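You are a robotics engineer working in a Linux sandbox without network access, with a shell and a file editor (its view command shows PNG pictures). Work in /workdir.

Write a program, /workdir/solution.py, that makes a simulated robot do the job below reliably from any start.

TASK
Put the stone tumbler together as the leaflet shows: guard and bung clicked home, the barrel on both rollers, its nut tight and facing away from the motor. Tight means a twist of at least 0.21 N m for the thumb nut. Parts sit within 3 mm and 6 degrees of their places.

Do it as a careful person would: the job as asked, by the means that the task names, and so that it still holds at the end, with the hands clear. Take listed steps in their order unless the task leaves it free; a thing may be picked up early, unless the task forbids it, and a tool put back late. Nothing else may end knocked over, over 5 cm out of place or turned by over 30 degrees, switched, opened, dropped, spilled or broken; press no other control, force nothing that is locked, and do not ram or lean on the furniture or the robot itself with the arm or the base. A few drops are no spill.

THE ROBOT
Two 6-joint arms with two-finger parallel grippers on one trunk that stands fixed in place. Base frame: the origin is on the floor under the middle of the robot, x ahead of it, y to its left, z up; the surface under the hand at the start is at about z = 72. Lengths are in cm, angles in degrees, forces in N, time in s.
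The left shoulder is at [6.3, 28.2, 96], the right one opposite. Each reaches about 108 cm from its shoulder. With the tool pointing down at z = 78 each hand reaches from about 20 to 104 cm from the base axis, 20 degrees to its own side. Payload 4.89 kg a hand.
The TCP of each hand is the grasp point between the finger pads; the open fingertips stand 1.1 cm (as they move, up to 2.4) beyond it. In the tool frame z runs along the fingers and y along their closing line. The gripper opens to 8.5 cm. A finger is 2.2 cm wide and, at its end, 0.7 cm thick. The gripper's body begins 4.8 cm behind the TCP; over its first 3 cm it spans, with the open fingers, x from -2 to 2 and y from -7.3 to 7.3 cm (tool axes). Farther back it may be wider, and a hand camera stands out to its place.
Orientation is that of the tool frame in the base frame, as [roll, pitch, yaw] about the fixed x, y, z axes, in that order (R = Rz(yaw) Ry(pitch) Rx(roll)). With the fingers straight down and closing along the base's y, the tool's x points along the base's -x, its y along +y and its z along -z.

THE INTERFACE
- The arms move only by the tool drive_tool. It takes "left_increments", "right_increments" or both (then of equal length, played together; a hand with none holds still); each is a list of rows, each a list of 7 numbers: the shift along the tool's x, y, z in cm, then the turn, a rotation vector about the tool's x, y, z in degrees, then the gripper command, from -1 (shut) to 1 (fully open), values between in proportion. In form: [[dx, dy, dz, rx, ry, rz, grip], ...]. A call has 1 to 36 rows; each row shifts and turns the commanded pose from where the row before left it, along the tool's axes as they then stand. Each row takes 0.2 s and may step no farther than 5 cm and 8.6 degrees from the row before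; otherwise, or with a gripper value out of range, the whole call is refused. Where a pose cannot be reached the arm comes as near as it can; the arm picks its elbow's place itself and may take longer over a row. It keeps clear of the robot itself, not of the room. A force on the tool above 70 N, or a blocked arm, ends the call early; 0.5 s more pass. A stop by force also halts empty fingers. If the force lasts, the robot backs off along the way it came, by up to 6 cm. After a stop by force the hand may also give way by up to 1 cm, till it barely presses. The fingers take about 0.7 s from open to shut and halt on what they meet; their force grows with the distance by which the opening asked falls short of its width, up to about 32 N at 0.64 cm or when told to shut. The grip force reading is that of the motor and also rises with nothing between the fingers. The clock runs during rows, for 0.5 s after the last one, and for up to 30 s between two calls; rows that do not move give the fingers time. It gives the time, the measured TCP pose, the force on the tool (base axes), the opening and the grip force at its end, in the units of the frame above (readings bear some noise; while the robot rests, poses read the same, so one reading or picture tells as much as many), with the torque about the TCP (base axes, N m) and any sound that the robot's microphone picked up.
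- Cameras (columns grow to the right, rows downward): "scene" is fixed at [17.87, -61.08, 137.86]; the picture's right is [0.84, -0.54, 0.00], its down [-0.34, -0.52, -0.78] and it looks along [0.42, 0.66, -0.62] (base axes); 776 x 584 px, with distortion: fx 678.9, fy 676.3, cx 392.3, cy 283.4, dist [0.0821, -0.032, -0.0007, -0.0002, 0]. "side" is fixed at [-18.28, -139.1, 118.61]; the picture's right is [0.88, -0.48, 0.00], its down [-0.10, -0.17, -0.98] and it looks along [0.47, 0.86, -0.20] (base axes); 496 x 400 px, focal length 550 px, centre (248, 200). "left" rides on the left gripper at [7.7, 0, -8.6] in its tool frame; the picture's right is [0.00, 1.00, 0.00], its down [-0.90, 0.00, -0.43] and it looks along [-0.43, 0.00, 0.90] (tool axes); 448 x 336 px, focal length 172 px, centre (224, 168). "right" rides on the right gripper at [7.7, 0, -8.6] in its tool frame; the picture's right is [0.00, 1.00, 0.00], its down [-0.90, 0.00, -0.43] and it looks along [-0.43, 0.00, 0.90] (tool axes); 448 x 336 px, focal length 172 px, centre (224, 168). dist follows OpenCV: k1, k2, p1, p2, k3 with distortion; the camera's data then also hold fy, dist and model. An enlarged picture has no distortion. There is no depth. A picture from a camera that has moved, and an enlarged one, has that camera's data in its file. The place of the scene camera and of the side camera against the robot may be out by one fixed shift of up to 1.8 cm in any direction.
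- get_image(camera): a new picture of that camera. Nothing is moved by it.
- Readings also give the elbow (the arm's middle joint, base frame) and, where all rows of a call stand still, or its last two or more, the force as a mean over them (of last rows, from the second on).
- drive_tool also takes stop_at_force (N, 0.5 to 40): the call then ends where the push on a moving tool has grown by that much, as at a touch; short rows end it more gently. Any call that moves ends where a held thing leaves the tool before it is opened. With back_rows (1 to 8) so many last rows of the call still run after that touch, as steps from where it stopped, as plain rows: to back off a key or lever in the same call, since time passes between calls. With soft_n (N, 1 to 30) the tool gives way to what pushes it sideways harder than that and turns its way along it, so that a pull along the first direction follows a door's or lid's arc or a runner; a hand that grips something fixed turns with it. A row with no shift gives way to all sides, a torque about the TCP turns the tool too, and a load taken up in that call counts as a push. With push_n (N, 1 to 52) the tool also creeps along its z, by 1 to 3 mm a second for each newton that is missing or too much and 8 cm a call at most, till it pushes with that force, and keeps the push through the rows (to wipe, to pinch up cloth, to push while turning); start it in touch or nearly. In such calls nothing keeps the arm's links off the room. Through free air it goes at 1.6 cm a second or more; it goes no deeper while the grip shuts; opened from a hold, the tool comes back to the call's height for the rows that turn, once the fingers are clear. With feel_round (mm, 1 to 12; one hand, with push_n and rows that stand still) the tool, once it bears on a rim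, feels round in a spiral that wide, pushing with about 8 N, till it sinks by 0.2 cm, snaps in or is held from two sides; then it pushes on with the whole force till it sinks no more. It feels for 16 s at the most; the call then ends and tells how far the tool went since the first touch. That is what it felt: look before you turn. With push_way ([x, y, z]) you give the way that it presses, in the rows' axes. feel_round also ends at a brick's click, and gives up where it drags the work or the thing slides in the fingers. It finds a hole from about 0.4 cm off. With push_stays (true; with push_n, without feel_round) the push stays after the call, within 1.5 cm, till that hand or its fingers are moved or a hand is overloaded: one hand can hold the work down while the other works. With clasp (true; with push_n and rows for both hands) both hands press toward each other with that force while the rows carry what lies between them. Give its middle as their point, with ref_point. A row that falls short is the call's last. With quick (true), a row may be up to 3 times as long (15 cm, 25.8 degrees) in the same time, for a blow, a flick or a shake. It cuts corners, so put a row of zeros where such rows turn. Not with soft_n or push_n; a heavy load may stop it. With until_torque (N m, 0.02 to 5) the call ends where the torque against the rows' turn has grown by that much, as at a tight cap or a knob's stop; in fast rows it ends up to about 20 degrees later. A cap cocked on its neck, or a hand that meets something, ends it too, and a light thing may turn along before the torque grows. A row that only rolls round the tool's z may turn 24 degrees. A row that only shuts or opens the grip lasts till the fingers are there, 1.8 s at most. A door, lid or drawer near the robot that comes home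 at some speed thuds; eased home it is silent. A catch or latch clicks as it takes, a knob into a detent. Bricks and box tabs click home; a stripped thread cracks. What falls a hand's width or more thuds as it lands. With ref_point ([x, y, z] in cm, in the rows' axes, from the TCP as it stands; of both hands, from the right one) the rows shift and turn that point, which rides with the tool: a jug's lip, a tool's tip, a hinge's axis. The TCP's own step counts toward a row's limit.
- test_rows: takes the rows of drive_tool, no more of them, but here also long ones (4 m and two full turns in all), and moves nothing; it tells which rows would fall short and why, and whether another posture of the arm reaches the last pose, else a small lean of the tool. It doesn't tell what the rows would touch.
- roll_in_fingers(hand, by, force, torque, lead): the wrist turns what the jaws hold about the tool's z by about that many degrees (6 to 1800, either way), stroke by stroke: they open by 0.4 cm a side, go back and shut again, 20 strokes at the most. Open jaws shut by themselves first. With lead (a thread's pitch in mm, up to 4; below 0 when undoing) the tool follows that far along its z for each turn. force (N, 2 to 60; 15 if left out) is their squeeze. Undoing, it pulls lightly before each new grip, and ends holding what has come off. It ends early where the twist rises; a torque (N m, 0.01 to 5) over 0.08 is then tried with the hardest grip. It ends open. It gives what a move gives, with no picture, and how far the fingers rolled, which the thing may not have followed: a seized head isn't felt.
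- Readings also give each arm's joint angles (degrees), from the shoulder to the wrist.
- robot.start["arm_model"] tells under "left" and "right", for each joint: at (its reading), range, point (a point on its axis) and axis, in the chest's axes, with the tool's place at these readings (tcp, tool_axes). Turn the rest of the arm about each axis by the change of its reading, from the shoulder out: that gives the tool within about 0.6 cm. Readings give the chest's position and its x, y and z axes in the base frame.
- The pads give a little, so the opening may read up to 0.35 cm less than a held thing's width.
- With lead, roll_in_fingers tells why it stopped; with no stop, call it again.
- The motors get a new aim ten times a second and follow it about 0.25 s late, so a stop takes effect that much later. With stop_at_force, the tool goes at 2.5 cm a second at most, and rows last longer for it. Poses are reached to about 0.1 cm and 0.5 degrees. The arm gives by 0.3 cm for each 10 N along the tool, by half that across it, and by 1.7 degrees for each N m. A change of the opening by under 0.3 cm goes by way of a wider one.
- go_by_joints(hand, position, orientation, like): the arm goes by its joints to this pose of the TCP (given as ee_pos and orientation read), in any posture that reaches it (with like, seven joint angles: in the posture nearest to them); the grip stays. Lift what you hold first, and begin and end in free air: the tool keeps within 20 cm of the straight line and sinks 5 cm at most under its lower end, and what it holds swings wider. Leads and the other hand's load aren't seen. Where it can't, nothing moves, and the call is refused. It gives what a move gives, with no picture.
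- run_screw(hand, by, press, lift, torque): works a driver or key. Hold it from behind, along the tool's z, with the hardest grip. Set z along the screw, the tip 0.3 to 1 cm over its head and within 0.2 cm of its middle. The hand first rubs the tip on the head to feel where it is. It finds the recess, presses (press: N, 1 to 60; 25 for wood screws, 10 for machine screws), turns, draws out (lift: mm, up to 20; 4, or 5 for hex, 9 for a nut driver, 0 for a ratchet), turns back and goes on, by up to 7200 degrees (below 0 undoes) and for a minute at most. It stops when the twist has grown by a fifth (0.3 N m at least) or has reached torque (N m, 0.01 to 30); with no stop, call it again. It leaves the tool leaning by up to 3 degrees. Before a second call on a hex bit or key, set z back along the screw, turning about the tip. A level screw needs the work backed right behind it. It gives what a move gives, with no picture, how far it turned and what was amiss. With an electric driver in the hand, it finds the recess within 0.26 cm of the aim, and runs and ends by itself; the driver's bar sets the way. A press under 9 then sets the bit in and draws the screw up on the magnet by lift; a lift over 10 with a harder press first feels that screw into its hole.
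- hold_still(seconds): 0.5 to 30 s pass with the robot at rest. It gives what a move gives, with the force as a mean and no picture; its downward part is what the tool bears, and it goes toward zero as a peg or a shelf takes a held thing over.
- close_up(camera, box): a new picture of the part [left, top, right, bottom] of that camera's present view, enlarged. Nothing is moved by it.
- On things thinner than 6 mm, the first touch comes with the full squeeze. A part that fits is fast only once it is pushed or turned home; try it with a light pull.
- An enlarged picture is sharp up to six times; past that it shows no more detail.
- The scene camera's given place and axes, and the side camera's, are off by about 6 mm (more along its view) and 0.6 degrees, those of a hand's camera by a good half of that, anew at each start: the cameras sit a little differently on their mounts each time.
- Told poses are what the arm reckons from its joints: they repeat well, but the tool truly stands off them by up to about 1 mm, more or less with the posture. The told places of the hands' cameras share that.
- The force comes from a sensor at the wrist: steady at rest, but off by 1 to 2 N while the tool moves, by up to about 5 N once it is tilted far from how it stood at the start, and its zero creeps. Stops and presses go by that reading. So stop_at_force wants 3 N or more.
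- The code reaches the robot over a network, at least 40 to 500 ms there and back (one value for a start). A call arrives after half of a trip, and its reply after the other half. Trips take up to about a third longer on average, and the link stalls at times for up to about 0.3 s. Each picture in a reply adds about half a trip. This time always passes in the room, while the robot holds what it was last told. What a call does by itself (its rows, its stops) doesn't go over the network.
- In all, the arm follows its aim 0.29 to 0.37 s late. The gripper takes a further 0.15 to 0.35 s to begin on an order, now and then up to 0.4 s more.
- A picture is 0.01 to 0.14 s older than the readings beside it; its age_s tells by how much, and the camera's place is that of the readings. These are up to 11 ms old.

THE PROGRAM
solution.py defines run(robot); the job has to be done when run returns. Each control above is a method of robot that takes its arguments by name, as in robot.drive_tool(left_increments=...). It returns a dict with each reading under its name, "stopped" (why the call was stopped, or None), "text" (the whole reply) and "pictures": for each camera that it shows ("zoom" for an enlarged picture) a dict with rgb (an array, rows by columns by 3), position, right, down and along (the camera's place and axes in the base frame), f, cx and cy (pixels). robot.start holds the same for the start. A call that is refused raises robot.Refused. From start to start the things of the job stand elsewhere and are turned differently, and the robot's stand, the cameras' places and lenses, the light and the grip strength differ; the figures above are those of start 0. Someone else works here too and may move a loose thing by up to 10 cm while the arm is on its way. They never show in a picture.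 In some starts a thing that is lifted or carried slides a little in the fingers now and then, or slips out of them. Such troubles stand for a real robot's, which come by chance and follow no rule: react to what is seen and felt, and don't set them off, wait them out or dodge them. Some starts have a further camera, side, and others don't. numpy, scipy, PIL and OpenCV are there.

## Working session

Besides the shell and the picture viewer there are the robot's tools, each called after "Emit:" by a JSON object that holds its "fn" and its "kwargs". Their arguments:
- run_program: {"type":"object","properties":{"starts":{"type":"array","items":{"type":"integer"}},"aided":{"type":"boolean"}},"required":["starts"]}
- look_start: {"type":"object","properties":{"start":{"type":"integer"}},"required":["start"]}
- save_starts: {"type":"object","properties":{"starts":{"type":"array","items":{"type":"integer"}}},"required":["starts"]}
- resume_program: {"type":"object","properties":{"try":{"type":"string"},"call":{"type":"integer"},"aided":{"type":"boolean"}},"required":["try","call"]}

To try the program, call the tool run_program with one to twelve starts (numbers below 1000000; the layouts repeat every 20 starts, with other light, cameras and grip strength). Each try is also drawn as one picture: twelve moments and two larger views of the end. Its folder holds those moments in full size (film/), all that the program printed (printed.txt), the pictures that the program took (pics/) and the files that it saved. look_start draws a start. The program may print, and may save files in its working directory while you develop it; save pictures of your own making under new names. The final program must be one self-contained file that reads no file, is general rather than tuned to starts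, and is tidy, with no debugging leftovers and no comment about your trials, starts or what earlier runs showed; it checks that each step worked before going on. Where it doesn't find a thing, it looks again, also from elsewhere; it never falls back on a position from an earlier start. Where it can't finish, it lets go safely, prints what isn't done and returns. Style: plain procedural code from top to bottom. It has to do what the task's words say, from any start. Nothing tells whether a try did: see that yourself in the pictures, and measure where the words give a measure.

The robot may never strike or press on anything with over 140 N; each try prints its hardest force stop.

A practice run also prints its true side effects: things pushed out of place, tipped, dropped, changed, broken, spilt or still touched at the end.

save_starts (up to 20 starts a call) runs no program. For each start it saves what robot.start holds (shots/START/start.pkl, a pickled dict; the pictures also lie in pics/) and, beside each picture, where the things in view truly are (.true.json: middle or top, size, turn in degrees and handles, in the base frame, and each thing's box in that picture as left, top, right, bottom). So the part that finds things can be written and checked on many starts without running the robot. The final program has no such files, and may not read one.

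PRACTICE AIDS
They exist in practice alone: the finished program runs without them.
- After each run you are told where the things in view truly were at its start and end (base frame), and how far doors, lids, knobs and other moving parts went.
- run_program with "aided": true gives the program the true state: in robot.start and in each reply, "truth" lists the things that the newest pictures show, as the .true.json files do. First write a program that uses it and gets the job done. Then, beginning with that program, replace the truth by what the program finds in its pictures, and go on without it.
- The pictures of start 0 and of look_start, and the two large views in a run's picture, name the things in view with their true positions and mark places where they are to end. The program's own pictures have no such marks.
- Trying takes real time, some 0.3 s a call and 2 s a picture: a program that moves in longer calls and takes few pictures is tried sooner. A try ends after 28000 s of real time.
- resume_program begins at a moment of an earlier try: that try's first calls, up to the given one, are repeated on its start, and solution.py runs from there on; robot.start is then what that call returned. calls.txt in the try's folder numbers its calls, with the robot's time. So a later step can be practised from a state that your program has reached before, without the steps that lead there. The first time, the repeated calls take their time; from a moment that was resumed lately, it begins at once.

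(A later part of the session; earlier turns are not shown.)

```bash
cd /workdir/w/src; cat h_level.py z_run.py
```

```text
# ---------------------------------------------------------------- the parts that go on from the side

LEVEL = np.array([[0.0, 1, 0], [0, 0, 1], [1, 0, 0]])       # fingers toward the motor, camera up
THREAD_PITCH = 0.125
STROKE = 120
TIGHT = 0.21                                                # N m


def wrist_bend(frame):
    """How far the right wrist is from straight when the level hand is at the barrel's mouth."""
    pose = compose(frame, (vec(0, -8, BARREL_Z), LEVEL))
    return wrapped(heading(pose[1][:, 2]) - 90 - arm_at("right", pose)["bearing"])


def swung_frame(angle):
    pivot = vec(0, -9, 0)
    return compose(frame_for("left"), (pivot - turn(z=angle) @ pivot, turn(z=angle)))


def swing_frame():
    """A straight wrist cannot work level, so the frame is turned a little by its motor till the wrist is bent."""
    most = 22 - heading(state["poses"]["frame"][1][:, 0])
    if wrist_bend(state["poses"]["frame"]) > 4 or most < 4:
        return
    angle = next((angle for angle in np.arange(0, most) if wrist_bend(swung_frame(angle)) > 8.5), most)
    for name in loose_parts():
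        if distance_to(FRAME["solids"], local(swung_frame(angle), placed(state["poses"][name], FORMS[name]["skin"]))).min() < 1:
            put_aside(name)
    grip = compose(frame_for("left"), (vec(3.4, 11, 7.0 + fingertip(6.0)), DOWN))
    set_opening("left", 8.0)
    travel("left", shifted(grip, 5 * UP))
    if feel_to("left", grip, 5.0, 0.4) > 0.4:
        raise Trouble("the fingers do not go round the motor")
    set_opening("left", 0)
    in_hand = compose(inverse(tool("left")), frame_for("left"))
    feel_to("left", compose(swung_frame(angle), inverse(in_hand)), 30.0, 0.3)
    note("swung", angle, opening("left"), force("left"), vec(*state["readings"]["left_moment"]))
    position, rotation = compose(tool("left"), in_hand)
    move_frame((vec(*position[:2], state["table"]["left"]), turn(z=heading(rotation[:, 0]))))
    let_go("left", 8.0)
    if not locate_frame(1.5, 6):
        raise Trouble("the frame is not to be made out")
    note("bend", wrist_bend(state["poses"]["frame"]))


def turning_place():
    """Where the right hand turns between down and level: high up and well before the barrel."""
    return placed(state["poses"]["frame"], vec(-3, -24, 23))


def level_tool(point, roll=0.0):
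    """The level tool pose that has the held part's underside at a point."""
    name, (position, axes) = state["held"]["right"]
    if angle_between(axes[:, 2], -UP) > 4:
        raise Trouble(f"the {name} has swung in the fingers")
    rotation = state["poses"]["frame"][1] @ LEVEL @ turn(z=roll)
    return point - rotation @ position, rotation


def go_level(pose):
    """Turns the right hand level and lowers it to a pose, where the left arm need not mind it."""
    travel("right", (turning_place(), DOWN))
    state["level"] = True
    move("right", (turning_place(), pose[1]), pace=3.0)
    move("right", (vec(*pose[0][:2], turning_place()[2]), pose[1]), pose, pace=2.5, exact=True)
    state["parked"].add("right")


def leave_level():
    position, rotation = tool("right")
    move("right", (vec(*position[:2], turning_place()[2]), rotation), (turning_place(), rotation))
    move("right", (turning_place(), DOWN))
    state["parked"].discard("right")
    state["level"] = False


def sight_level(name, expected):
    """Measures a part on the rollers with the right camera. Tells how far along the barrel it is from where expected."""
    form, others = FORMS[name], screens(name)
    view = look("right", placed(expected, form["middle"]), form["radius"] + 0.5)
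    pose, _ = search(form, [expected], grid(0.1, *0.3 * expected[1].T[:2], expected[1][:, 2]), view, 0.1, others)
    pose, share = fit(form, pose, [view], [0.3, 0.3, 0.3, 0, 0, 0], others=others)
    note("sight", name, local(expected, pose[0]), share, show=(form, pose, view))
    if share < 0.55:
        raise Trouble(f"the {name} is not where it should be")
    state["poses"][name] = pose
    return local(expected, pose[0])[2]


def barrel_from_above():
    """How far the barrel lies from its place, toward the motor, as the left camera sees it."""
    place = place_of("barrel")
    middle = placed(place, BARREL["middle"])
    set_opening("left", 8.5)
    travel("left", viewpoint("left", middle, 28, state["poses"]["frame"][1] @ DOWN, 25))
    view, others = look("left", middle, 10.5), screens("barrel")
    sight_frame(view)
    place = place_of("barrel")
    pose, _ = search(BARREL, [state["poses"]["barrel"]], grid(0.1, 0.3 * place[1][:, 0], place[1][:, 2]), view, 0.1, others)
    pose, share = fit(BARREL, pose, [view], [0.3, 0.3, 0.2, 1, 0, 1], others=others)
    note("barrel from above", pose[0] - place[0], share, show=(BARREL, pose, view))
    if share < 0.5:
        raise Trouble("the barrel is not to be made out from above")
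    return -local(place, placed(pose, BARREL["middle"]))[2] + BARREL["middle"][2]


def fit_barrel(name):
    swing_frame()
    fetch(name, ["right"])
    place = place_of(name, "right")
    go_level(ahead(shifted(level_tool(place[0]), 3.0 * UP), -2.5))
    measure_held("right")
    move("right", shifted(level_tool(place[0]), 0.8 * UP), exact=True)
    home = ahead(level_tool(place[0]), -barrel_from_above() - 0.03)
    move("right", shifted(home, 0.8 * UP), exact=True)
    feel_to("right", shifted(home, -0.5 * UP), 3.5, 0.08)
    note("lowered", tool("right")[0] - home[0])
    let_go("right", 2.6, 9)
    sight_level(name, place)
    if abs(barrel_from_above()) > 0.22:
        raise Trouble("the barrel does not lie in its place")
    park("left")
    leave_level()


def hold_barrel():
    """Pinches the barrel just above its widest with the left fingertips; pressing it down would wedge the rollers apart."""
    barrel = state["poses"]["barrel"][0] + (state["table"]["left"] - state["table"]["right"]) * UP
    pose = compose((barrel, state["poses"]["frame"][1]), (vec(0, -4.4, 1.45 + fingertip(8.5)), turn(z=-90) @ DOWN))
    set_opening("left", 8.5)
    travel("left", shifted(pose, 1.2 * UP), exact=True)
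    state["steadying"] = True
    free = force("left")
    feel_to("left", shifted(pose, -1.0 * UP), 3.0, 0.06)
    note("touch", tool("left")[0] - pose[0], force("left") - free, opening("left"))
    set_opening("left", 8.0)
    note("holding", tool("left")[0] - pose[0], force("left") - free, opening("left"), state["readings"]["left_finger_force"])


def release_barrel():
    state["steadying"] = False
    let_go("left", 8.5, 5)


def on_barrel(name):
    """Where a part ends: the bung goes by the barrel, and the others by the bung's stud."""
    under = "barrel" if name == "bung" else "bung"
    return ahead(state["poses"][under], PLACES[under][0][1] - PLACES[name][0][1])


def line_up_level(name):
    """Fetches a part, has the barrel held and brings the part before it. Gives the tool pose that has it home."""
    fetch(name, ["right"])
    go_level(ahead(shifted(level_tool(on_barrel(name)[0]), 0.3 * UP), -11))
    hold_barrel()
    measure_held("right")
    if name == "bung":
        sight_level("barrel", state["poses"]["barrel"])
    home = level_tool(on_barrel(name)[0])
    move("right", ahead(shifted(home, 0.3 * UP), -4.8), exact=True)
    return home


def finish_level(name):
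    """Lets go of a part on the barrel, looks whether it is all the way on, and takes both hands away."""
    let_go("right", opening("right") + 2.2, 5)
    out = sight_level(name, on_barrel(name))
    if state["steadying"]:
        release_barrel()
    park("left")
    leave_level()
    if out > 0.35:
        raise Trouble(f"the {name} is not all the way on")


def fit_bung(name):
    home = line_up_level(name)
    move("right", ahead(shifted(home, 0.3 * UP), -1.6), ahead(home, -1.4), exact=True)
    if not click_home("right", home):
        raise Trouble("the bung does not click home")
    finish_level(name)


def fit_lid(name):
    """The lid's rim barely clears the end blocks, so it passes over them a little high."""
    home = line_up_level(name)
    feel_to("right", ahead(shifted(home, 0.3 * UP), -1.65), 3.5, 0.2)
    note("passed", local(home, tool("right")[0]))
    feel_to("right", ahead(home, -short_of("right", home)), 3.5, 0.05)
    note("centred", local(home, tool("right")[0]))
    if not feel_home("right", home, 8, 0.08):
        raise Trouble("the lid does not go over the stud")
    finish_level(name)


def start_nut():
    """Sets the nut on the stud and turns it, about its own axis, till the thread has taken it."""
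    for _ in range(3):
        home, axis = level_tool(on_barrel("nut")[0], -STROKE / 2), state["held"]["right"][1][0]
        move("right", ahead(home, -4), ahead(home, -1.5), exact=True)
        feel_to("right", home, 3.5, 0.06)
        note("entered", local(home, tool("right")[0]), axis)
        drive("right", [np.r_[axis - turn(z=5) @ axis, 0, 0, 5]] * (STROKE // 5), push_n=4)
        note("turned", local(home, tool("right")[0]), force("right"), vec(*state["readings"]["right_joint angles"]).round())
        if holds_fast("right"):
            return
        back_off("right", 4)
        move("right", ahead(level_tool(on_barrel("nut")[0]), -9))
        measure_held("right")
    raise Trouble("the nut does not take on the thread")


def rolled():
    return turn_between(state["poses"]["frame"][1] @ LEVEL, tool("right")[1])[2]


def roll(angle, pace, **options):
    count = max(1, int(np.ceil(abs(angle) / pace)))
    return drive("right", still(1) + [vec(0, 0, 0, 0, 0, angle / count)] * count + still(3), **options)


def screw_down():
    """Turns the nut on stroke by stroke till it is tight. Between strokes the hand gives way to the nut's side push."""
    shift = state["held"].pop("right")[1][0] - vec(0, 0, 0.45 + fingertip(2.9))
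    seated, twists = False, []
    for _ in range(30):
        loaded = force("right")
        set_opening("right", 4.4)
        push, unloaded = (loaded - force("right")) @ tool("right")[1], twist("right")
        shift += np.r_[np.clip(0.015 * push[:2], -0.08, 0.08), THREAD_PITCH * (rolled() + STROKE / 2) / 360]
        note("stroke", push, shift, unloaded, rolled(), vec(*state["readings"]["right_joint angles"]).round()[4:], force("left"), opening("left"))
        drive("right", [np.r_[shift, 0, 0, 0]])
        shift = np.zeros(3)
        roll(-STROKE / 2 - rolled(), 24)
        set_grip("right", 0)
        seated = seated or roll(STROKE, 15, until_torque=0.1)
        if seated:
            set_opening("left", 0)
        while seated and rolled() < STROKE / 2:
            roll(3, 3)
            twists.append(unloaded - twist("right"))
            note("  twist", twists[-1], rolled(), opening("right"), force("left"))
            if twists[-1] > TIGHT + 0.08 or sum(each > TIGHT + 0.02 for each in twists) >= 6:
                return
    raise Trouble("the nut does not come tight")


def centre_barrel():
    """Moves the barrel by its nut back to its place, should the work have shifted it."""
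    for _ in range(4):
        off = barrel_from_above()
        if abs(off) < 0.07:
            break
        set_opening("right", 0)
        drive("right", [vec(0, 0, -off / 6, 0, 0, 0)] * 6 + still(2))
        set_opening("right", 4.4)
        for name in ("barrel", "bung", "lid"):
            state["poses"][name] = ahead(state["poses"][name], off)
    if abs(off) > 0.25:
        raise Trouble("the barrel does not stay in its place")


def fit_nut(name):
    line_up_level(name)
    start_nut()
    screw_down()
    set_opening("right", 4.4)
    roll(-rolled(), 15)
    release_barrel()
    centre_barrel()
    park("left")
    finish_level(name)


# ---------------------------------------------------------------- the job

def begin(robot):
    start = robot.start
    chest = vec(*start["chest position"])
    state.update(robot=robot, readings=start, grip={hand: 1.0 for hand in HANDS}, shoulder_z=chest[2],
                 base={hand: (chest + start["arm_model"][hand]["point"][0])[:2] for hand in HANDS},
                 mount_error={hand: (np.zeros(3), EYE) for hand in HANDS},
                 poses={}, held={}, fitted=[], missed=[], parked=set(), table_tint={}, table=dict.fromkeys(HANDS, TABLE_Z), clicks=0, steadying=False, level=False)
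    state["wide_view"] = {hand: as_view(hand, start["pictures"][hand]) for hand in HANDS}
    state["mount"] = {hand: compose(inverse(tool(hand)), state["wide_view"][hand]["told"]) for hand in HANDS}


def clear_hands():
    """Takes both hands out of the work, and stands what they hold on the table."""
    for hand in HANDS[::-1]:
        if hand not in state["held"] and opening(hand) < 7:
            set_opening(hand, opening(hand) + 1.5)
        if hand == "left" and state["steadying"]:
            release_barrel()
        elif tool(hand)[0][2] < TABLE_Z + 20:
            back_off(hand, 5)
    if state["level"]:
        park("left")
        leave_level()
    for hand in list(state["held"]):
        set_down(hand)


def attempt(name, step):
    """Does a step. After a mishap it looks for the frame and the part again, and begins anew."""
    for count in range(5):
        try:
            if count:
                clear_hands()
                if not locate_frame(1.0, 3) and not find_frame(overview()):
                    raise Trouble("the frame is not to be seen")
                look_for(name)
            step(name)
            state["fitted"].append(name)
            return
        except Trouble as trouble:
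            print(f"While fitting the {name}: {trouble}.")
    raise Trouble(f"the {name} could not be fitted")


def withdraw():
    """Leaves both hands empty and clear of the work, as far as they can be moved."""
    for action in (clear_hands, clear_hands, lambda: park("left"), lambda: park("right")):
        try:
            action()
        except (Trouble, state["robot"].Refused) as trouble:
            print(f"While withdrawing: {trouble}.")


STEPS = {**dict.fromkeys(BLOCKS, fit_block), **dict.fromkeys(ROLLERS, fit_roller),
         "guard": fit_guard, "barrel": fit_barrel, "bung": fit_bung, "lid": fit_lid, "nut": fit_nut}


def run(robot):
    begin(robot)
    try:
        survey()
        for name, step in STEPS.items():
            attempt(name, step)
        print("The tumbler is put together.")
    except (Trouble, robot.Refused) as trouble:
        print(f"Stopped: {trouble}. Not fitted: {', '.join(name for name in STEPS if name not in state['fitted'])}.")
    withdraw()
```

```bash
cd /workdir/runs; ls | tail -20; grep -v "calibration view\|options\|frame \[" 026_start51/log.txt | sed -n '/== guard/,$p' | cut -c1-200 | head -70
```

```text
019_start50
019_start51
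020_start46
021_start46
022_start46
023_start46
024_start46
025_start46
026_start48
026_start49
026_start50
026_start51
026_start52
026_start53
026_start54
026_start55
026_start56
026_start57
026_start58
026_start59
== guard done at call 335, clock 625.4 real 531
[342]      FRAME [60.6, 1.4, 76.7] -86.0
[342] swung 6.00 6.36 [ 6.8  1.4 -0.2] [-0.09 -0.27 -0.42]
[348] frame located [-0.28  0.04 -0.  ] [ 0.    0.   -0.83] 0.79
[348] bend 6.97
[353] match barrel [43.35 -0.84 72.17] 0.00 0.56 0.75
[355] match barrel [43.35 -0.85 72.16] 0.00 0.52 0.71
[365] gripped barrel 1.04 0.90 23.50 0.00
[369]      TRUTH barrel in hand off [-0.14 -0.18  0.23] at [60.8, -5.1, 85.1] yaw -175.0 tilt 90 (believed 90)
[375] held barrel [-0.07 -0.16  0.27] [ 0.16 -0.18  0.  ] 0.97
[376]      TRUTH barrel in hand off [-0.13 -0.   -0.18] at [60.8, -3.0, 82.9] yaw -174.0 tilt 86 (believed 90)
[383] barrel from above [-0.05 -0.05  0.71] 0.74
[387] lowered [ 0.02 -0.06  0.36]
[388]      AXIAL {'geared roller': -0.03, 'plain roller': 0.12, 'barrel': -0.46}
[388]      TRUTH barrel  off [ 0.03 -0.38 -0.45] at [60.9, -3.3, 82.1] yaw -176.0 tilt 90 (believed 90)
[391] sight barrel [ 0.   -0.1   0.36] 0.91
[395] barrel from above [ 0.04 -0.5  -0.14] 0.98
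While fitting the barrel: the barrel does not lie in its place.
[406] frame located [-0.01  0.    0.  ] [ 0.   -0.   -0.19] 0.80
[412] anyhow barrel [61.7  -1.88 76.69] 90.00 [0.07 0.19 0.14 0.19]
[412]   second
[416] anyhow barrel [69.88 -0.64 76.68] 90.00 [0.13 0.14 0.15 0.15]
[416]   second
[421] anyhow barrel [67.46 -7.24 80.47] 62.42 [0.11 0.14 0.17 0.35]
[421]   second
[426] anyhow barrel [61.61  4.69 76.68] 90.00 [0.19 0.18 0.3  0.3 ]
[426]   second
[431] anyhow barrel [59.03 -8.29 76.44] 95.62 [0.18 0.22 0.24 0.43]
[431]   second
[454] anyhow barrel [58.94 -4.96 76.68] 90.00 [0.07 0.2  0.27 0.29]
[454]   second
[459] anyhow barrel [59.2  -8.31 76.12] 93.50 [0.17 0.17 0.29 0.39]
[459]   second
While fitting the barrel: the barrel is not to be seen.
[464] frame located [0.04 0.01 0.  ] [ 0.   -0.   -0.01] 0.62
[488] anyhow barrel [58.94 -4.97 76.68] 90.00 [0.07 0.15 0.28 0.35]
[488]   second
[493] anyhow barrel [59.19 -8.25 76.4 ] 92.12 [0.17 0.19 0.37 0.46]
[493]   second
While fitting the barrel: the barrel is not to be seen.
[498] frame located [-0.    0.02  0.  ] [-0.   -0.    0.06] 0.60
[522] anyhow barrel [59.24 -5.84 76.66] 86.10 [0.08 0.14 0.24 0.33]
[522]   second
[529] anyhow barrel [59.3  -8.25 76.57] 90.00 [0.18 0.22 0.32 0.37]
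[529]   second
While fitting the barrel: the barrel is not to be seen.
[532] frame located [-0.01 -0.01  0.  ] [-0.   -0.   -0.06] 0.61
[557] anyhow barrel [58.94 -4.95 76.68] 90.00 [0.07 0.2  0.25 0.33]
[557]   second
[562] anyhow barrel [59.15 -8.28 76.43] 93.34 [0.18 0.22 0.35 0.5 ]
[562]   second
While fitting the barrel: the barrel is not to be seen.
Stopped: the barrel could not be fitted. Not fitted: barrel, bung, lid, nut.
```

```bash
cd /workdir/runs; sed -n '/== lid/,$p' 026_start54/log.txt | cut -c1-200 | grep -v "  twist" | head -70; grep "==" 026_start54/log.txt; grep "==" 026_start57/log.txt
```

```text
== lid done at call 501, clock 989.1 real 849
[505] match nut [ 56.38 -18.14  72.14] 0.00 0.38 0.79
[507] match nut [ 56.38 -18.13  72.14] 0.00 0.35 0.80
[517] gripped nut 2.95 2.90 24.80 0.00
[531]      AXIAL {'geared roller': 0.13, 'plain roller': -0.03, 'barrel': 0.3}
[531] touch [ 0.05 -0.   -0.02] [0.3 0.4 0.6] 8.51
[533] holding [0.11 0.04 0.12] [4.5 0.3 2.1] 8.24 4.50
[536] options [0.83 0.8  0.8  0.83 0.82 0.81]
[536] held nut [-0.03 -0.13  0.09] [-0. -0. -0.] 0.83
[545] entered [-0.06 -0.07 -0.61] [-0.09 -0.09  2.96]
[546]      AXIAL {'geared roller': 0.33, 'plain roller': 0.18, 'barrel': 0.7}
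[546] turned [-0.29 -0.02 -0.08] [ 2.3 -3.4 -3.8] [-3. 58.  0. 75. 42. 12. 60.]
[547]      AXIAL {'geared roller': 0.33, 'plain roller': 0.18, 'barrel': 0.8}
[548]      AXIAL {'geared roller': 0.33, 'plain roller': 0.18, 'barrel': 0.7}
[550] stroke [-0.44 -0.02  0.06] [-0.09 -0.09  0.17] -0.09 60.10 [42. 12. 59.] [ 0.9 -0.2  0.1] 8.15
[555] stroke [ 0.24 -0.09  0.38] [ 0.   -0.    0.04] -0.06 60.00 [41. 12. 58.] [ 1.6 -0.2  0.6] 8.15
[560] stroke [-1.5  -0.4   0.15] [-0.02 -0.01  0.04] -0.07 59.90 [42. 12. 59.] [ 1.5 -0.6  1. ] 8.15
[565] stroke [ 0.34  0.2  -0.07] [0.01 0.   0.04] -0.08 59.90 [43. 12. 60.] [2.1 0.2 1.2] 8.15
[570] stroke [-0.54  0.15  0.06] [-0.01  0.    0.04] -0.07 60.00 [42. 12. 59.] [2.2 0.  1.8] 8.15
[572]      AXIAL {'geared roller': 0.33, 'plain roller': 0.18, 'barrel': 0.8}
[573]      AXIAL {'geared roller': 0.33, 'plain roller': 0.18, 'barrel': 0.7}
[575] stroke [0.88 0.51 0.03] [0.01 0.01 0.04] -0.08 60.10 [43. 12. 60.] [ 1.9 -0.3  1.7] 8.15
[577]      AXIAL {'geared roller': 0.33, 'plain roller': 0.18, 'barrel': 0.8}
[580] stroke [ 0.09 -0.06  0.3 ] [ 0.   -0.    0.04] -0.09 59.90 [43. 12. 60.] [2.2 0.2 1.6] 8.12
[583]      AXIAL {'geared roller': 0.33, 'plain roller': 0.18, 'barrel': 0.7}
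[584]      AXIAL {'geared roller': 0.33, 'plain roller': 0.18, 'barrel': 0.8}
[585] stroke [-0.11 -0.64  0.58] [-0.   -0.01  0.04] -0.09 59.90 [42. 12. 59.] [ 2.5 -0.4  1.8] 8.12
[590] stroke [-0.06  0.2   0.3 ] [-0.    0.    0.04] -0.10 60.10 [43. 12. 60.] [2.1 0.  1.8] 8.12
[595] stroke [0.36 0.44 0.12] [0.01 0.01 0.04] -0.08 60.00 [43. 12. 60.] [ 2.1 -0.2  2.2] 8.12
[600] stroke [ 0.09 -0.18  0.51] [ 0.   -0.    0.04] -0.08 59.80 [42. 12. 59.] [2.1 0.3 1.6] 8.12
[605] stroke [0.2  0.11 0.16] [0.   0.   0.04] -0.08 60.30 [43. 12. 60.] [2.1 0.1 1.9] 8.12
[610] stroke [0.12 0.65 0.13] [0.   0.01 0.04] -0.08 60.00 [42. 12. 59.] [2.  0.2 1.9] 8.12
[615] stroke [0.36 0.1  0.34] [0.01 0.   0.04] -0.09 60.00 [42. 12. 59.] [2.2 0.4 1.6] 8.12
[618]   drive_tool: stopped in row 2 (left hand): the held thing left the tool; the commanded pose is now the  []
[663] stroke [ 0.17  0.31 -0.05] [0.   0.   0.04] -0.08 62.90 [43. 11. 63.] [1.7 0.2 1.5] 8.12
[709] stroke [ 0.4  -0.    0.25] [ 0.01 -0.    0.04] -0.09 60.20 [43. 12. 60.] [ 1.1 -0.1  1.6] 8.12
[756] stroke [1.02 0.07 0.76] [0.02 0.   0.04] -0.10 62.90 [43. 12. 63.] [1.  0.6 2.1] 8.12
[811] frame [-0. -0.  0.] 0.65
[811] barrel from above [-0.08  0.58 -0.08] 0.92
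[814]      AXIAL {'geared roller': 0.13, 'plain roller': 0.07, 'barrel': 0.3}
[815]      AXIAL {'geared roller': 0.13, 'plain roller': -0.03, 'barrel': 0.21}
[820] frame [ 0.   -0.05  0.  ] 0.76
[820] barrel from above [-0.02  0.1  -0.07] 0.95
[821]      AXIAL {'geared roller': 0.13, 'plain roller': 0.07, 'barrel': 0.21}
[823]      AXIAL {'geared roller': 0.13, 'plain roller': -0.03, 'barrel': 0.21}
[829] frame [ 0.01 -0.02  0.  ] 0.74
[829] barrel from above [-0.02  0.08 -0.06] 0.89
[835]      TRUTH barrel  off [ 0.13  0.91 -0.17] at [65.4, 2.2, 82.0] yaw -171.0 tilt 90 (believed 90)
[838] frame [-0.01 -0.01 -0.  ] 0.82
[838] barrel from above [-0.    0.1  -0.07] 0.73
[841]      AXIAL {'geared roller': 0.13, 'plain roller': -0.03, 'barrel': 0.09}
[848] sight nut [-0.01 -0.08 -0.89] 0.96
== nut done at call 850, clock 1629.1 real 2272
The tumbler is put together.
== survey done at call 77, clock 186.8 real 155
== block 1 done at call 114, clock 254.4 real 208
== block 2 done at call 151, clock 317.2 real 263
== block 3 done at call 188, clock 382.9 real 316
== block 4 done at call 224, clock 446.4 real 362
== geared roller done at call 258, clock 506.6 real 409
== plain roller done at call 292, clock 567.9 real 462
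== guard done at call 329, clock 640.5 real 515
== barrel done at call 393, clock 769.1 real 622
== bung done at call 449, clock 877.5 real 728
== lid done at call 501, clock 989.1 real 849
== nut done at call 850, clock 1629.1 real 2272
== survey done at call 79, clock 186.9 real 156
== block 1 done at call 115, clock 253.2 real 220
== block 2 done at call 151, clock 314.4 real 267
== block 3 done at call 185, clock 379.4 real 319
== block 4 done at call 221, clock 444.4 real 369
== geared roller done at call 255, clock 505.7 real 417
== plain roller done at call 289, clock 568.2 real 474
== guard done at call 330, clock 647.7 real 543
== barrel done at call 394, clock 776.4 real 657
== bung done at call 450, clock 889.0 real 775
== lid done at call 502, clock 1001.1 real 923
== nut done at call 658, clock 1314.7 real 1556
```

```bash
cd /workdir/runs; for s in 48 49 52 53 54 55 56 57 58 59; do echo "-- $s"; grep "holding\|gripped nut" 026_start$s/log.txt | cut -c1-100; grep "  twist" 026_start$s/log.txt | tail -1 | cut -c1-100; grep AXIAL 026_start$s/log.txt | awk '{printf "%s%s ", $1, $NF}' | tr -d '}'; echo; done
```

```text
-- 48
[434] holding [ 0.05  0.05 -0.28] [-0.1 -0.4  0.5] 8.53 19.70
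[501] holding [ 0.03 -0.03 -0.3 ] [1.2 0.4 0.1] 8.53 19.80
[538] gripped nut 3.01 2.90 35.90 0.00
[554] holding [ 0.01  0.05 -0.31] [ 2.  -0.4  0.1] 8.56 19.90
[671]   twist 0.38 -57.80 2.88 [1.7 0.3 0.8]
[391]-0.09 [439]-0.18 [447]-0.08 [450]-0.08 [511]0.02 [512]-0.08 [553]0.03 [556]-0.07 [566]0.03 [567]0.23 [569]0.13 [572]0.13 [574]0.12 [575]0.13 [685]0.12 [691]0.12 [693]0.12 [694]0.02 [702]0.02 
-- 49
[495] holding [ 0.07  0.04 -0.37] [0.6 0.3 0.4] 8.57 16.30
[550] holding [ 0.03  0.02 -0.09] [ 2.3  0.3 -0.1] 8.42 14.30
[588] gripped nut 2.95 2.90 29.10 0.00
[604] holding [ 0.11  0.02 -0.23] [3.4 0.4 0.5] 8.50 16.80
[706]   twist 0.32 53.50 2.88 [1.2 0.9 3.3]
[452]-0.12 [509]0.01 [549]-0.07 [550]0.03 [555]-0.07 [556]-0.07 [560]-0.07 [561]0.39 [562]0.22 [603]0.22 [604]0.32 [610]0.22 [615]0.32 [616]0.32 [617]0.22 [682]0.22 [683]0.22 [688]0.22 [689]0.22 [692]0.22 [719]0.1 [728]0.01 
-- 52
[428] holding [-0.08  0.01 -0.29] [-1.4 -1.8  3. ] 8.53 21.30
[478] holding [-0.05 -0.02 -0.27] [-0.3 -0.3  3.2] 8.53 21.30
[514] gripped nut 2.94 2.90 37.00 0.00
[528] holding [ 0.01 -0.02 -0.3 ] [-2.  -1.2  0.7] 8.53 21.30
[638]   twist 0.41 51.40 2.91 [ 0.5 -1.4  6.2]
[385]-0.03 [427]0.07 [433]-0.03 [442]0.07 [528]0.07 [530]0.07 [533]0.07 [535]-0.03 [543]-0.03 [545]-0.03 [641]-0.03 [642]-0.12 
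-- 53
[416] holding [ 0.07 -0.   -0.25] [0.1 0.4 1.2] 8.48 17.10
[473] holding [ 0.04  0.03 -0.25] [4.  0.  0.8] 8.48 13.90
[510] gripped nut 2.91 2.90 29.00 0.00
[526] holding [ 0.09 -0.05 -0.45] [3.6 0.6 0.8] 8.58 16.50
[631]   twist 0.35 49.10 2.91 [-1.4  0.5  0.1]
[373]0.09 [421]0.09 [430]0.19 [431]0.29 [432]0.19 [434]0.09 [483]0.19 [484]0.29 [525]0.29 [533]0.31 [535]0.29 [541]0.19 [542]0.19 [546]0.19 [548]0.19 [551]0.19 [552]0.19 [556]0.19 [558]0.19 [561]0.19 [564]0.19 [566]0.19 [580]0.19 [581]0.19 [583]0.19 [586]0.19 [605]0.29 [606]0.19 [610]0.29 [611]0.19 [618]0.29 [621]0.19 [625]0.29 [626]0.19 [631]0.29 [634]0.29 [635]0.19 [643]0.29 [644]0.19 [662]0.09 
-- 54
[425] holding [ 0.05  0.01 -0.1 ] [2.5 0.4 1. ] 8.44 10.20
[481] holding [ 0.13 -0.02  0.01] [3.6 0.3 2.3] 8.28 6.40
[517] gripped nut 2.95 2.90 24.80 0.00
[533] holding [0.11 0.04 0.12] [4.5 0.3 2.1] 8.24 4.50
[801]   twist 0.35 62.50 2.92 [3.1 0.5 2.6]
[381]0.09 [424]0.11 [431]0.11 [433]0.01 [434]0.11 [436]0.11 [439]0.4 [440]0.3 [442]0.21 [479]0.21 [485]0.3 [486]0.21 [491]0.3 [531]0.3 [546]0.7 [547]0.8 [548]0.7 [572]0.8 [573]0.7 [577]0.8 [583]0.7 [584]0.8 [814]0.3 [815]0.21 [821]0.21 [823]0.21 [841]0.09 
-- 55
[428] holding [ 0.06 -0.06 -0.2 ] [2.5 0.7 0.3] 8.51 11.00
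[484] holding [0.14 0.02 0.03] [3.2 0.7 2. ] 8.32 7.80
[518] gripped nut 2.93 2.90 21.10 0.00
[531] holding [0.15 0.02 0.04] [4.2 1.  2.1] 8.32 8.00
[643]   twist 0.30 -51.20 2.93 [1.  0.3 2.1]
[385]-0.09 [386]-0.07 [435]0.05 [439]-0.04 [441]0.05 [444]0.05 [494]0.03 [495]0.25 [543]0.15 [544]0.25 [546]0.13 [569]0.13 [570]0.13 [573]0.13 [576]0.13 [578]0.13 [581]0.13 [583]0.13 [586]0.13 [587]0.13 [596]0.13 [598]0.13 [601]0.13 [604]0.13 [606]0.13 [607]0.13 [627]0.22 [631]0.13 [638]0.25 
-- 56
[464] holding [ 0.   -0.   -0.47] [ 0.5 -0.1  0.5] 8.51 12.00
[520] holding [-0.08 -0.01 -0.02] [-3.4 -0.8  1.1] 8.40 7.10
[556] gripped nut 2.89 2.90 20.60 0.00
[572] holding [-0.06 -0.05 -0.23] [-3.9 -0.1  1. ] 8.47 10.30
[718]   twist 0.28 29.40 2.93 [ 1.6 -1.6  0. ]
[388]-0.06 [477]0.03 [479]-0.07 [519]0.03 [585]0.13 [586]0.03 [593]0.03 
-- 57
[426] holding [ 0.05  0.02 -0.39] [ 1.3  0.4 -0.1] 8.52 20.70
[482] holding [ 0.04  0.03 -0.29] [ 3.2 -0.4 -0.1] 8.52 19.70
[518] gripped nut 2.95 2.90 33.50 0.00
[534] holding [ 0.06  0.06 -0.37] [ 0.5 -0.2  0.6] 8.56 25.60
[641]   twist 0.39 62.60 2.92 [ 0.7 -1.2  2.7]
[382]0.04 [438]0.03 [439]0.13 [440]0.23 [441]0.13 [443]0.03 [481]0.13 [482]0.13 [487]0.13 [492]0.13 
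-- 58
[420] holding [ 0.1  -0.08 -0.25] [2.6 1.1 1.7] 8.53 20.60
[473] holding [ 0.05  0.06 -0.21] [2.4 0.5 0. ] 8.48 19.00
[511] gripped nut 2.96 2.90 39.90 0.00
[526] holding [ 0.12 -0.02 -0.2 ] [3.3 0.1 1.1] 8.44 15.10
[634]   twist 0.30 44.00 2.88 [1.  0.2 4.6]
[377]0.13 [378]0.13 [420]0.03 [422]0.13 [433]0.25 [434]0.13 [436]0.13 [484]0.61 [485]0.44 [525]0.44 [526]0.54 [530]0.44 [531]0.44 [537]0.47 [539]0.54 [541]0.44 [546]0.44 [547]0.44 [556]0.44 [557]0.44 [597]0.44 [598]0.44 [611]0.44 [614]0.44 [616]0.44 [617]0.44 [633]0.44 [647]0.35 [648]0.25 [674]0.13 
-- 59
[458] holding [-0.1   0.02 -0.36] [-0.3 -0.8  0.1] 8.53 18.30
[514] holding [-0.04  0.01 -0.37] [ 0.4 -0.8  0.2] 8.57 19.20
[550] gripped nut 3.00 2.90 34.10 0.00
[566] holding [-0.04 -0.06 -0.3 ] [-0.1 -1.   0.4] 8.48 19.20
[684]   twist 0.34 -57.40 2.88 [2.5 0.5 3.7]
[416]0.07 [472]0.17 [473]0.07 [570]0.07 [571]0.07 [578]0.07 [579]0.17 [580]0.17 [581]0.07 [582]0.07 [600]0.07 [601]0.07 [602]0.07 [651]0.07 [654]0.07 [656]0.07 [659]0.07 [660]0.07 [663]0.07 [664]0.07 
```

```bash
cd /workdir/runs; for s in 48 49 52 53 54 55 56 57 58 59; do echo "-- $s $(grep '== ' 026_start$s/log.txt | tail -4 | awk '{printf "%s ", $6}')"; grep AXIAL 026_start$s/log.txt | sed "s/ *AXIAL//; s/'geared roller'//; s/'plain roller'//; s/'barrel'//; s/[{}:,]//g" | awk 'NR==1 || ($2-a)^2>0.0064 || ($3-b)^2>0.0064 || ($4-c)^2>0.02 {printf "%s %s %s %s | ", $1,$2,$3,$4; a=$2;b=$3;c=$4} {l=$0} END {print "END", l}' | cut -c1-600; done; ls 026_start59; tail -c 2500 026_start59/printed.txt
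```

```text
-- 48 402, 457, 522, 715, 
[391] -0.14 -0.11 -0.09 | [450] -0.03 -0.03 -0.08 | [567] 0.07 -0.03 0.23 | [569] -0.03 -0.03 0.13 | [572] 0.07 -0.03 0.13 | [574] -0.03 -0.03 0.12 | [575] 0.07 -0.03 0.13 | [685] -0.03 -0.03 0.12 | [691] 0.07 -0.03 0.12 | [693] -0.03 -0.03 0.12 | [702] -0.03 -0.13 0.02 | END [702]  -0.03  -0.13  0.02
-- 49 463, 518, 572, 741, 
[452] -0.0 0.01 -0.12 | [550] 0.04 0.01 0.03 | [556] -0.05 0.01 -0.07 | [560] 0.04 0.01 -0.07 | [561] 0.04 0.23 0.39 | [562] 0.16 0.23 0.22 | [603] 0.16 0.13 0.22 | [682] 0.16 0.01 0.22 | [683] 0.16 0.1 0.22 | [688] 0.16 0.01 0.22 | [689] 0.16 0.1 0.22 | [692] 0.16 0.01 0.22 | [719] 0.04 0.01 0.1 | [728] 0.04 -0.09 0.01 | END [728]  0.04  -0.09  0.01
-- 52 396, 451, 498, 656, 
[385] -0.04 0.01 -0.03 | [528] 0.07 -0.01 0.07 | [530] 0.07 0.09 0.07 | [533] -0.02 -0.01 0.07 | [543] -0.02 -0.11 -0.03 | [545] -0.02 -0.01 -0.03 | [641] -0.02 -0.11 -0.03 | END [642]  -0.02  -0.11  -0.12
-- 53 384, 441, 494, 675, 
[373] 0.07 0.04 0.09 | [421] 0.07 0.13 0.09 | [431] 0.09 0.13 0.29 | [434] 0.07 0.11 0.09 | [484] 0.19 0.11 0.29 | [525] 0.09 0.11 0.29 | [533] 0.19 0.11 0.31 | [535] 0.09 0.11 0.29 | [541] 0.09 0.01 0.19 | [542] 0.09 0.11 0.19 | [546] 0.09 0.01 0.19 | [548] 0.09 0.11 0.19 | [551] 0.09 0.01 0.19 | [552] 0.09 0.11 0.19 | [556] 0.09 0.01 0.19 | [558] 0.09 0.11 0.19 | [561] 0.09 0.01 0.19 | [564] 0.09 0.11 0.19 | [566] 0.09 0.01 0.19 | [580] 0.09 0.11 0.19 | [581] 0.09 0.01 0.19 | [583] 0.09 0.11 0.19 | [586] 0.09 0.01 0.19 | [631] 0.09 0.11 0.29 | [634] 0.09 0.01 0.29 | [643] 0.09 0.11 0.29 | [6
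-- 54 393, 449, 501, 850, 
[381] 0.02 0.08 0.09 | [424] 0.13 0.08 0.11 | [431] 0.03 0.08 0.11 | [436] 0.13 0.08 0.11 | [439] 0.13 0.08 0.4 | [442] 0.03 0.07 0.21 | [479] 0.03 -0.03 0.21 | [491] 0.13 0.07 0.3 | [531] 0.13 -0.03 0.3 | [546] 0.33 0.18 0.7 | [814] 0.13 0.07 0.3 | [815] 0.13 -0.03 0.21 | [821] 0.13 0.07 0.21 | [823] 0.13 -0.03 0.21 | END [841]  0.13  -0.03  0.09
-- 55 396, 452, 505, 660, 
[385] 0.02 0.03 -0.09 | [495] 0.07 0.03 0.25 | [569] 0.07 0.13 0.13 | [570] 0.07 0.03 0.13 | [573] 0.07 0.13 0.13 | [576] 0.07 0.03 0.13 | [578] 0.07 0.13 0.13 | [581] 0.07 0.03 0.13 | [583] 0.07 0.13 0.13 | [586] 0.07 0.03 0.13 | [587] 0.07 0.13 0.13 | [596] 0.07 0.03 0.13 | [598] 0.07 0.13 0.13 | [601] 0.07 0.03 0.13 | [604] 0.07 0.13 0.13 | [606] 0.07 0.03 0.13 | [607] 0.07 0.13 0.13 | END [638]  0.07  0.13  0.25
-- 56 399, 488, 540, 735, 
[388] 0.02 -0.05 -0.06 | [479] -0.08 -0.06 -0.07 | [585] -0.08 0.04 0.13 | [586] -0.08 -0.06 0.03 | [593] 0.02 -0.06 0.03 | END [593]  0.02  -0.06  0.03
-- 57 394, 450, 502, 658, 
[382] 0.08 -0.11 0.04 | [438] 0.18 -0.11 0.03 | [440] 0.28 -0.02 0.23 | [441] 0.18 -0.02 0.13 | [443] 0.08 -0.11 0.03 | [482] 0.18 -0.11 0.13 | [487] 0.08 -0.11 0.13 | [492] 0.18 -0.11 0.13 | END [492]  0.18  -0.11  0.13
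-- 58 388, 443, 495, 683, 
[377] 0.14 0.15 0.13 | [378] 0.04 0.15 0.13 | [433] 0.16 0.13 0.25 | [434] 0.07 0.13 0.13 | [436] 0.07 0.03 0.13 | [484] 0.26 0.23 0.61 | [485] 0.29 0.23 0.44 | [525] 0.29 0.13 0.44 | [531] 0.29 0.23 0.44 | [537] 0.29 0.15 0.47 | [539] 0.29 0.23 0.54 | [546] 0.29 0.13 0.44 | [547] 0.29 0.23 0.44 | [556] 0.29 0.13 0.44 | [557] 0.29 0.23 0.44 | [597] 0.29 0.13 0.44 | [598] 0.29 0.23 0.44 | [611] 0.29 0.13 0.44 | [614] 0.29 0.23 0.44 | [616] 0.29 0.13 0.44 | [617] 0.29 0.23 0.44 | [633] 0.29 0.13 0.44 | [647] 0.16 0.03 0.35 | [674] 0.07 0.03 0.13 | END [674]  0.07  0.03  0.13
-- 59 426, 482, 534, 701, 
[416] 0.07 0.01 0.07 | [472] 0.17 0.11 0.17 | [473] 0.07 -0.01 0.07 | [570] 0.17 -0.01 0.07 | [571] 0.07 -0.01 0.07 | [578] 0.17 -0.01 0.07 | [579] 0.17 0.11 0.17 | [580] 0.17 -0.01 0.17 | [581] 0.07 -0.01 0.07 | [582] 0.17 -0.01 0.07 | [600] 0.27 -0.01 0.07 | [601] 0.17 -0.01 0.07 | [602] 0.27 -0.01 0.07 | [651] 0.27 -0.11 0.07 | [654] 0.37 -0.11 0.07 | [656] 0.27 -0.11 0.07 | [659] 0.37 -0.11 0.07 | [660] 0.27 -0.11 0.07 | [663] 0.37 -0.11 0.07 | [664] 0.27 -0.11 0.07 | END [664]  0.27  -0.11  0.07
calls.txt
ck_barrel.pkl
ck_block1.pkl
ck_block2.pkl
ck_block3.pkl
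ck_block4.pkl
ck_bung.pkl
ck_gearedroller.pkl
ck_guard.pkl
ck_lid.pkl
ck_nut.pkl
ck_plainroller.pkl
ck_survey.pkl
film
film.png
log.txt
ov
pics
printed.txt
solution.py
DONE 704 calls 1675 s
```

```bash
cd /workdir/runs; grep -B4 -A3 "left the tool" 0{1,2}*/log.txt | grep -v "options\|twist\|stroke\|AXIAL" | cut -c1-220 | head -70; for s in 48 49 51 52 53 54 55 56 57 58 59; do grep "barrel from above\|lowered" 026_start$s/log.txt | grep -A2 -m1 "from above" | cut -c1-60 | tr '\n' ' '; echo; done
```

```text
014_start21/log.txt-[443] pushed [-0.04 -0.02  0.07] [ -2.6 -14.2  -1.4] [-4.2  7.9 19.3]
014_start21/log.txt-[444] pushed [-0.01 -0.    0.2 ] [ -2.7 -20.5  -1.5] [-4.3 11.4 19.4]
014_start21/log.txt-[448] sight bung [ 0.17 -8.35  9.93] 0.98
014_start21/log.txt-[449] sight barrel [0.2  0.79 9.91] 0.92
014_start21/log.txt:[450]   drive_tool: stopped in row 6 (left hand): the held thing left the tool; the commanded pose is now the  []
014_start21/log.txt-Traceback (most recent call last):
014_start21/log.txt-  File "solution.py", line 1196, in run
014_start21/log.txt-    step(*args); save(name)
--
014_start21/log.txt-    move(hand, compose(tool(hand), (-distance * UP, EYE)), pace=pace)
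014_start21/log.txt-    ~~~~^^^^^^^^^^^^^^^^^^^^^^^^^^^^^^^^^^^^^^^^^^^^^^^^^^^^^^^^^^^^^
014_start21/log.txt-  File "solution.py", line 304, in move
014_start21/log.txt-    raise Trouble(f"the {hand} arm was stopped: {stopped}")
014_start21/log.txt:<run_path>.Trouble: the left arm was stopped: stopped in row 6 (left hand): the held thing left the tool; the commanded pose is now the measured one
--
018_start27/log.txt-[488]      TRUTH lid  off [-0.06 -0.04 -0.1 ] at [43.6, -22.0, 73.2] yaw 45.0 tilt 0 (believed 0)
018_start27/log.txt-[491] match lid [ 43.62 -21.97  72.05] 0.00 0.55 0.95
018_start27/log.txt-[493] match lid [ 43.6  -22.    72.04] 0.00 0.47 0.87
018_start27/log.txt-[503] gripped lid 3.60 3.56 25.10
018_start27/log.txt:[505]   drive_tool: stopped in row 14 (right hand): the held thing left the tool; the commanded pose is now th ['heard: thud']
018_start27/log.txt-[505]      TRUTH lid in hand off [ 9.59  0.72 18.6 ] at [47.2, -22.1, 73.2] yaw 42.0 tilt 0 (believed 1)
018_start27/log.txt-[505] TROUBLE the lid slipped out of the fingers
018_start27/log.txt-[506]      TRUTH lid  off [ -9.61   0.48 -18.6 ] at [47.2, -22.1, 73.2] yaw 42.0 tilt 0 (believed 1)
--
019_start45/log.txt-== guard done at call 332, clock 644.5 real 471
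019_start45/log.txt-[337] match barrel [ 86.86 -29.76  72.04] 0.00 0.55 0.91
019_start45/log.txt-[339] match barrel [ 86.86 -29.74  72.02] 0.00 0.55 0.93
019_start45/log.txt-[349] gripped barrel 1.04 0.90 41.20
019_start45/log.txt:[351]   drive_tool: stopped in row 16 (right hand): the held thing left the tool; the commanded pose is now th ['heard: thud']
019_start45/log.txt-[351]      TRUTH barrel in hand off [-21.09  -6.32  13.6 ] at [88.1, -28.4, 76.5] yaw -102.0 tilt 90 (believed 0)
019_start45/log.txt-[351] TROUBLE the barrel slipped out of the fingers
019_start45/log.txt-[352]      TRUTH barrel  off [ 21.02  -6.42 -13.66] at [88.1, -28.4, 76.5] yaw -102.0 tilt 90 (believed 0)
--
020_start46/log.txt-[545]      TRUTH block 1  off [-6.73 -0.04  0.37] at [52.9, 14.4, 77.4] yaw -94.0 tilt 63 (believed 0)
020_start46/log.txt-[545]      TRUTH block 2  off [-0.31 -0.04  0.37] at [52.9, 14.4, 77.4] yaw -94.0 tilt 63 (believed 0)
020_start46/log.txt-[545] back [-0.03 -0.04 -0.02] [  0.56   0.22 -59.9 ] [  1.  47.   0. 100.  48.  -1. -68.]
020_start46/log.txt:[546]   drive_tool: stopped in row 11 (left hand): the held thing left the tool; the commanded pose is now the []
020_start46/log.txt-[547]      TRUTH nut  off [ 1.44  0.1  -2.91] at [58.0, -1.5, 79.3] yaw 9.0 tilt 93 (believed 90)
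020_start46/log.txt-[547]      TRUTH block 1  off [-6.73 -0.04  0.37] at [52.9, 14.4, 77.4] yaw -95.0 tilt 67 (believed 0)
--
020_start46/log.txt-[547]      TRUTH block 4  off [-5.08  0.39 -0.83] at [48.1, -0.2, 76.2] yaw 75.0 tilt 164 (believed 0)
020_start46/log.txt-[547] back [0.05 0.01 0.02] [ -0.08  -0.06 -24.9 ] [  1.  46.   0. 103.  57.  -1. -26.]
020_start46/log.txt-[548]      TRUTH guard  off [-0.28 -0.    0.22] at [53.7, 17.6, 78.6] yaw -93.0 tilt 6 (believed 0)
020_start46/log.txt:[553]   drive_tool: stopped in row 3 (left hand): the held thing left the tool; the commanded pose is now the  []
020_start46/log.txt-[559]      TRUTH block 1  off [-6.63 -0.04  0.37] at [53.0, 14.4, 77.4] yaw -94.0 tilt 71 (believed 0)
020_start46/log.txt-[559]      TRUTH block 2  off [-0.21 -0.04  0.37] at [53.0, 14.4, 77.4] yaw -94.0 tilt 71 (believed 0)
020_start46/log.txt-[561]      TRUTH barrel  off [ 0.44 -0.12 -2.52] at [56.9, 6.7, 79.6] yaw 5.0 tilt 91 (believed 90)
--
020_start46/log.txt-[579]      TRUTH lid  off [ 1.74 -0.46 -2.68] at [58.2, 0.6, 79.4] yaw -169.0 tilt 91 (believed 90)
020_start46/log.txt-[579] back [-0.03 -0.03 -0.02] [ -0.38   0.18 -25.  ] [  1.  45.   0. 106.  70.  -2. -16.]
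020_start46/log.txt:[595]   drive_tool: stopped in row 1 (left hand): the held thing left the tool; the commanded pose is now the  []
020_start46/log.txt-[595]      TRUTH bung  off [ 2.25 -0.05 -2.66] at [58.7, 0.7, 79.5] yaw 15.0 tilt 90 (believed 90)
020_start46/log.txt-[595]      TRUTH nut  off [ 2.64  0.1  -2.71] at [59.2, -1.5, 79.5] yaw 16.0 tilt 90 (believed 90)
--
022_start46/log.txt-[549]      TRUTH block 3  off [ 3.81  0.35 -0.23] at [63.6, 0.4, 76.8] yaw -84.0 tilt 175 (believed 0)
022_start46/log.txt-[550]   drive_tool: stopped in row 5 (right hand): the torque grew by the amount asked; the commanded pose is  []
022_start46/log.txt-[550]      TRUTH plain roller  off [ 8.43  0.81 -4.53] at [66.7, 8.2, 73.1] yaw -174.0 tilt 90 (believed 90)
022_start46/log.txt-[550]      TRUTH block 3  off [-6.49 -1.35 -0.03] at [53.3, -1.3, 77.0] yaw 102.0 tilt 1 (believed 0)
022_start46/log.txt:[551]   drive_tool: stopped in row 3 (left hand): the held thing left the tool; the commanded pose is now the  []
022_start46/log.txt-[551]      TRUTH lid  off [ 1.04  0.36 -1.36] at [57.3, 1.4, 80.7] yaw -169.0 tilt 90 (believed 90)
022_start46/log.txt-[552]      TRUTH block 3  off [-6.59 -1.35  0.07] at [53.2, -1.3, 77.1] yaw 101.0 tilt 12 (believed 0)
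--
022_start46/log.txt-[553]      TRUTH block 2  off [-0.35 -0.13  0.27] at [50.1, 13.3, 77.3] yaw -82.0 tilt 21 (believed 0)
022_start46/log.txt-[553]      TRUTH block 3  off [ 9.01 -1.15 -3.43] at [68.8, -1.1, 73.6] yaw 155.0 tilt 123 (believed 0)
022_start46/log.txt-[553]      TRUTH block 4  off [-3.38 -0.61 -0.53] at [50.1, -1.9, 76.5] yaw 91.0 tilt 166 (believed 0)
022_start46/log.txt:[554]   drive_tool: stopped in row 3 (right hand): the held thing left the tool; the commanded pose is now the []
022_start46/log.txt-[554]      TRUTH barrel  off [ 0.44  0.07 -2.4 ] at [55.5, 6.8, 79.7] yaw 10.0 tilt 94 (believed 90)
022_start46/log.txt-[554]      TRUTH guard  off [-0.65 -0.38  0.52] at [49.9, 16.3, 78.9] yaw -83.0 tilt 13 (believed 0)
--
022_start46/log.txt-[561]      TRUTH block 4  off [-4.58 -0.81 -0.73] at [48.9, -2.1, 76.3] yaw 95.0 tilt 123 (believed 0)
[386] barrel from above [ 0.15 -0.07  0.82] 0.96 [391] lowered [-0.03 -0.03 -0.08] [399] barrel from above [-0.01 -0.05 -0.13] 0.97 
[447] barrel from above [ 0.11 -0.04  0.79] 0.95 [452] lowered [-0.04 -0.08 -0.08] [460] barrel from above [ 0.11 -0.05 -0.1 ] 0.97 
[383] barrel from above [-0.05 -0.05  0.71] 0.74 [387] lowered [ 0.02 -0.06  0.36] [395] barrel from above [ 0.04 -0.5  -0.14] 0.98 
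[380] barrel from above [-0.06  0.09  0.86] 0.94 [385] lowered [ 0.07  0.03 -0.1 ] [393] barrel from above [ 0.04  0.04 -0.11] 0.95 
[368] barrel from above [ 0.01 -0.1   0.72] 0.97 [373] lowered [0.02 0.01 0.02] [381] barrel from above [-0.01 -0.02 -0.11] 0.97 
[376] barrel from above [ 0.04 -0.07  0.87] 0.95 [381] lowered [ 0.01  0.02 -0.17] [389] barrel from above [ 0.03 -0.07 -0.11] 0.96 
[380] barrel from above [ 0.22 -0.25  0.79] 0.94 [385] lowered [-0.06 -0.07 -0.02] [393] barrel from above [-0.05 -0.15 -0.08] 0.95 
[383] barrel from above [-0.12  0.02  0.75] 0.95 [388] lowered [ 0.05  0.01 -0.12] [396] barrel from above [-0.02 -0.04 -0.11] 0.95 
[377] barrel from above [-0.01 -0.17  0.73] 0.92 [382] lowered [-0.02  0.01  0.  ] [390] barrel from above [ 0.   -0.02 -0.08] 0.91 
[372] barrel from above [ 0.04 -0.16  0.73] 0.93 [377] lowered [ 0.01  0.04 -0.05] [385] barrel from above [ 0.    0.01 -0.14] 0.95 
[410] barrel from above [-0.14 -0.05  0.78] 0.95 [415] lowered [-0.07  0.05  0.06] [423] barrel from above [ 0.01  0.03 -0.1 ] 0.96 
```

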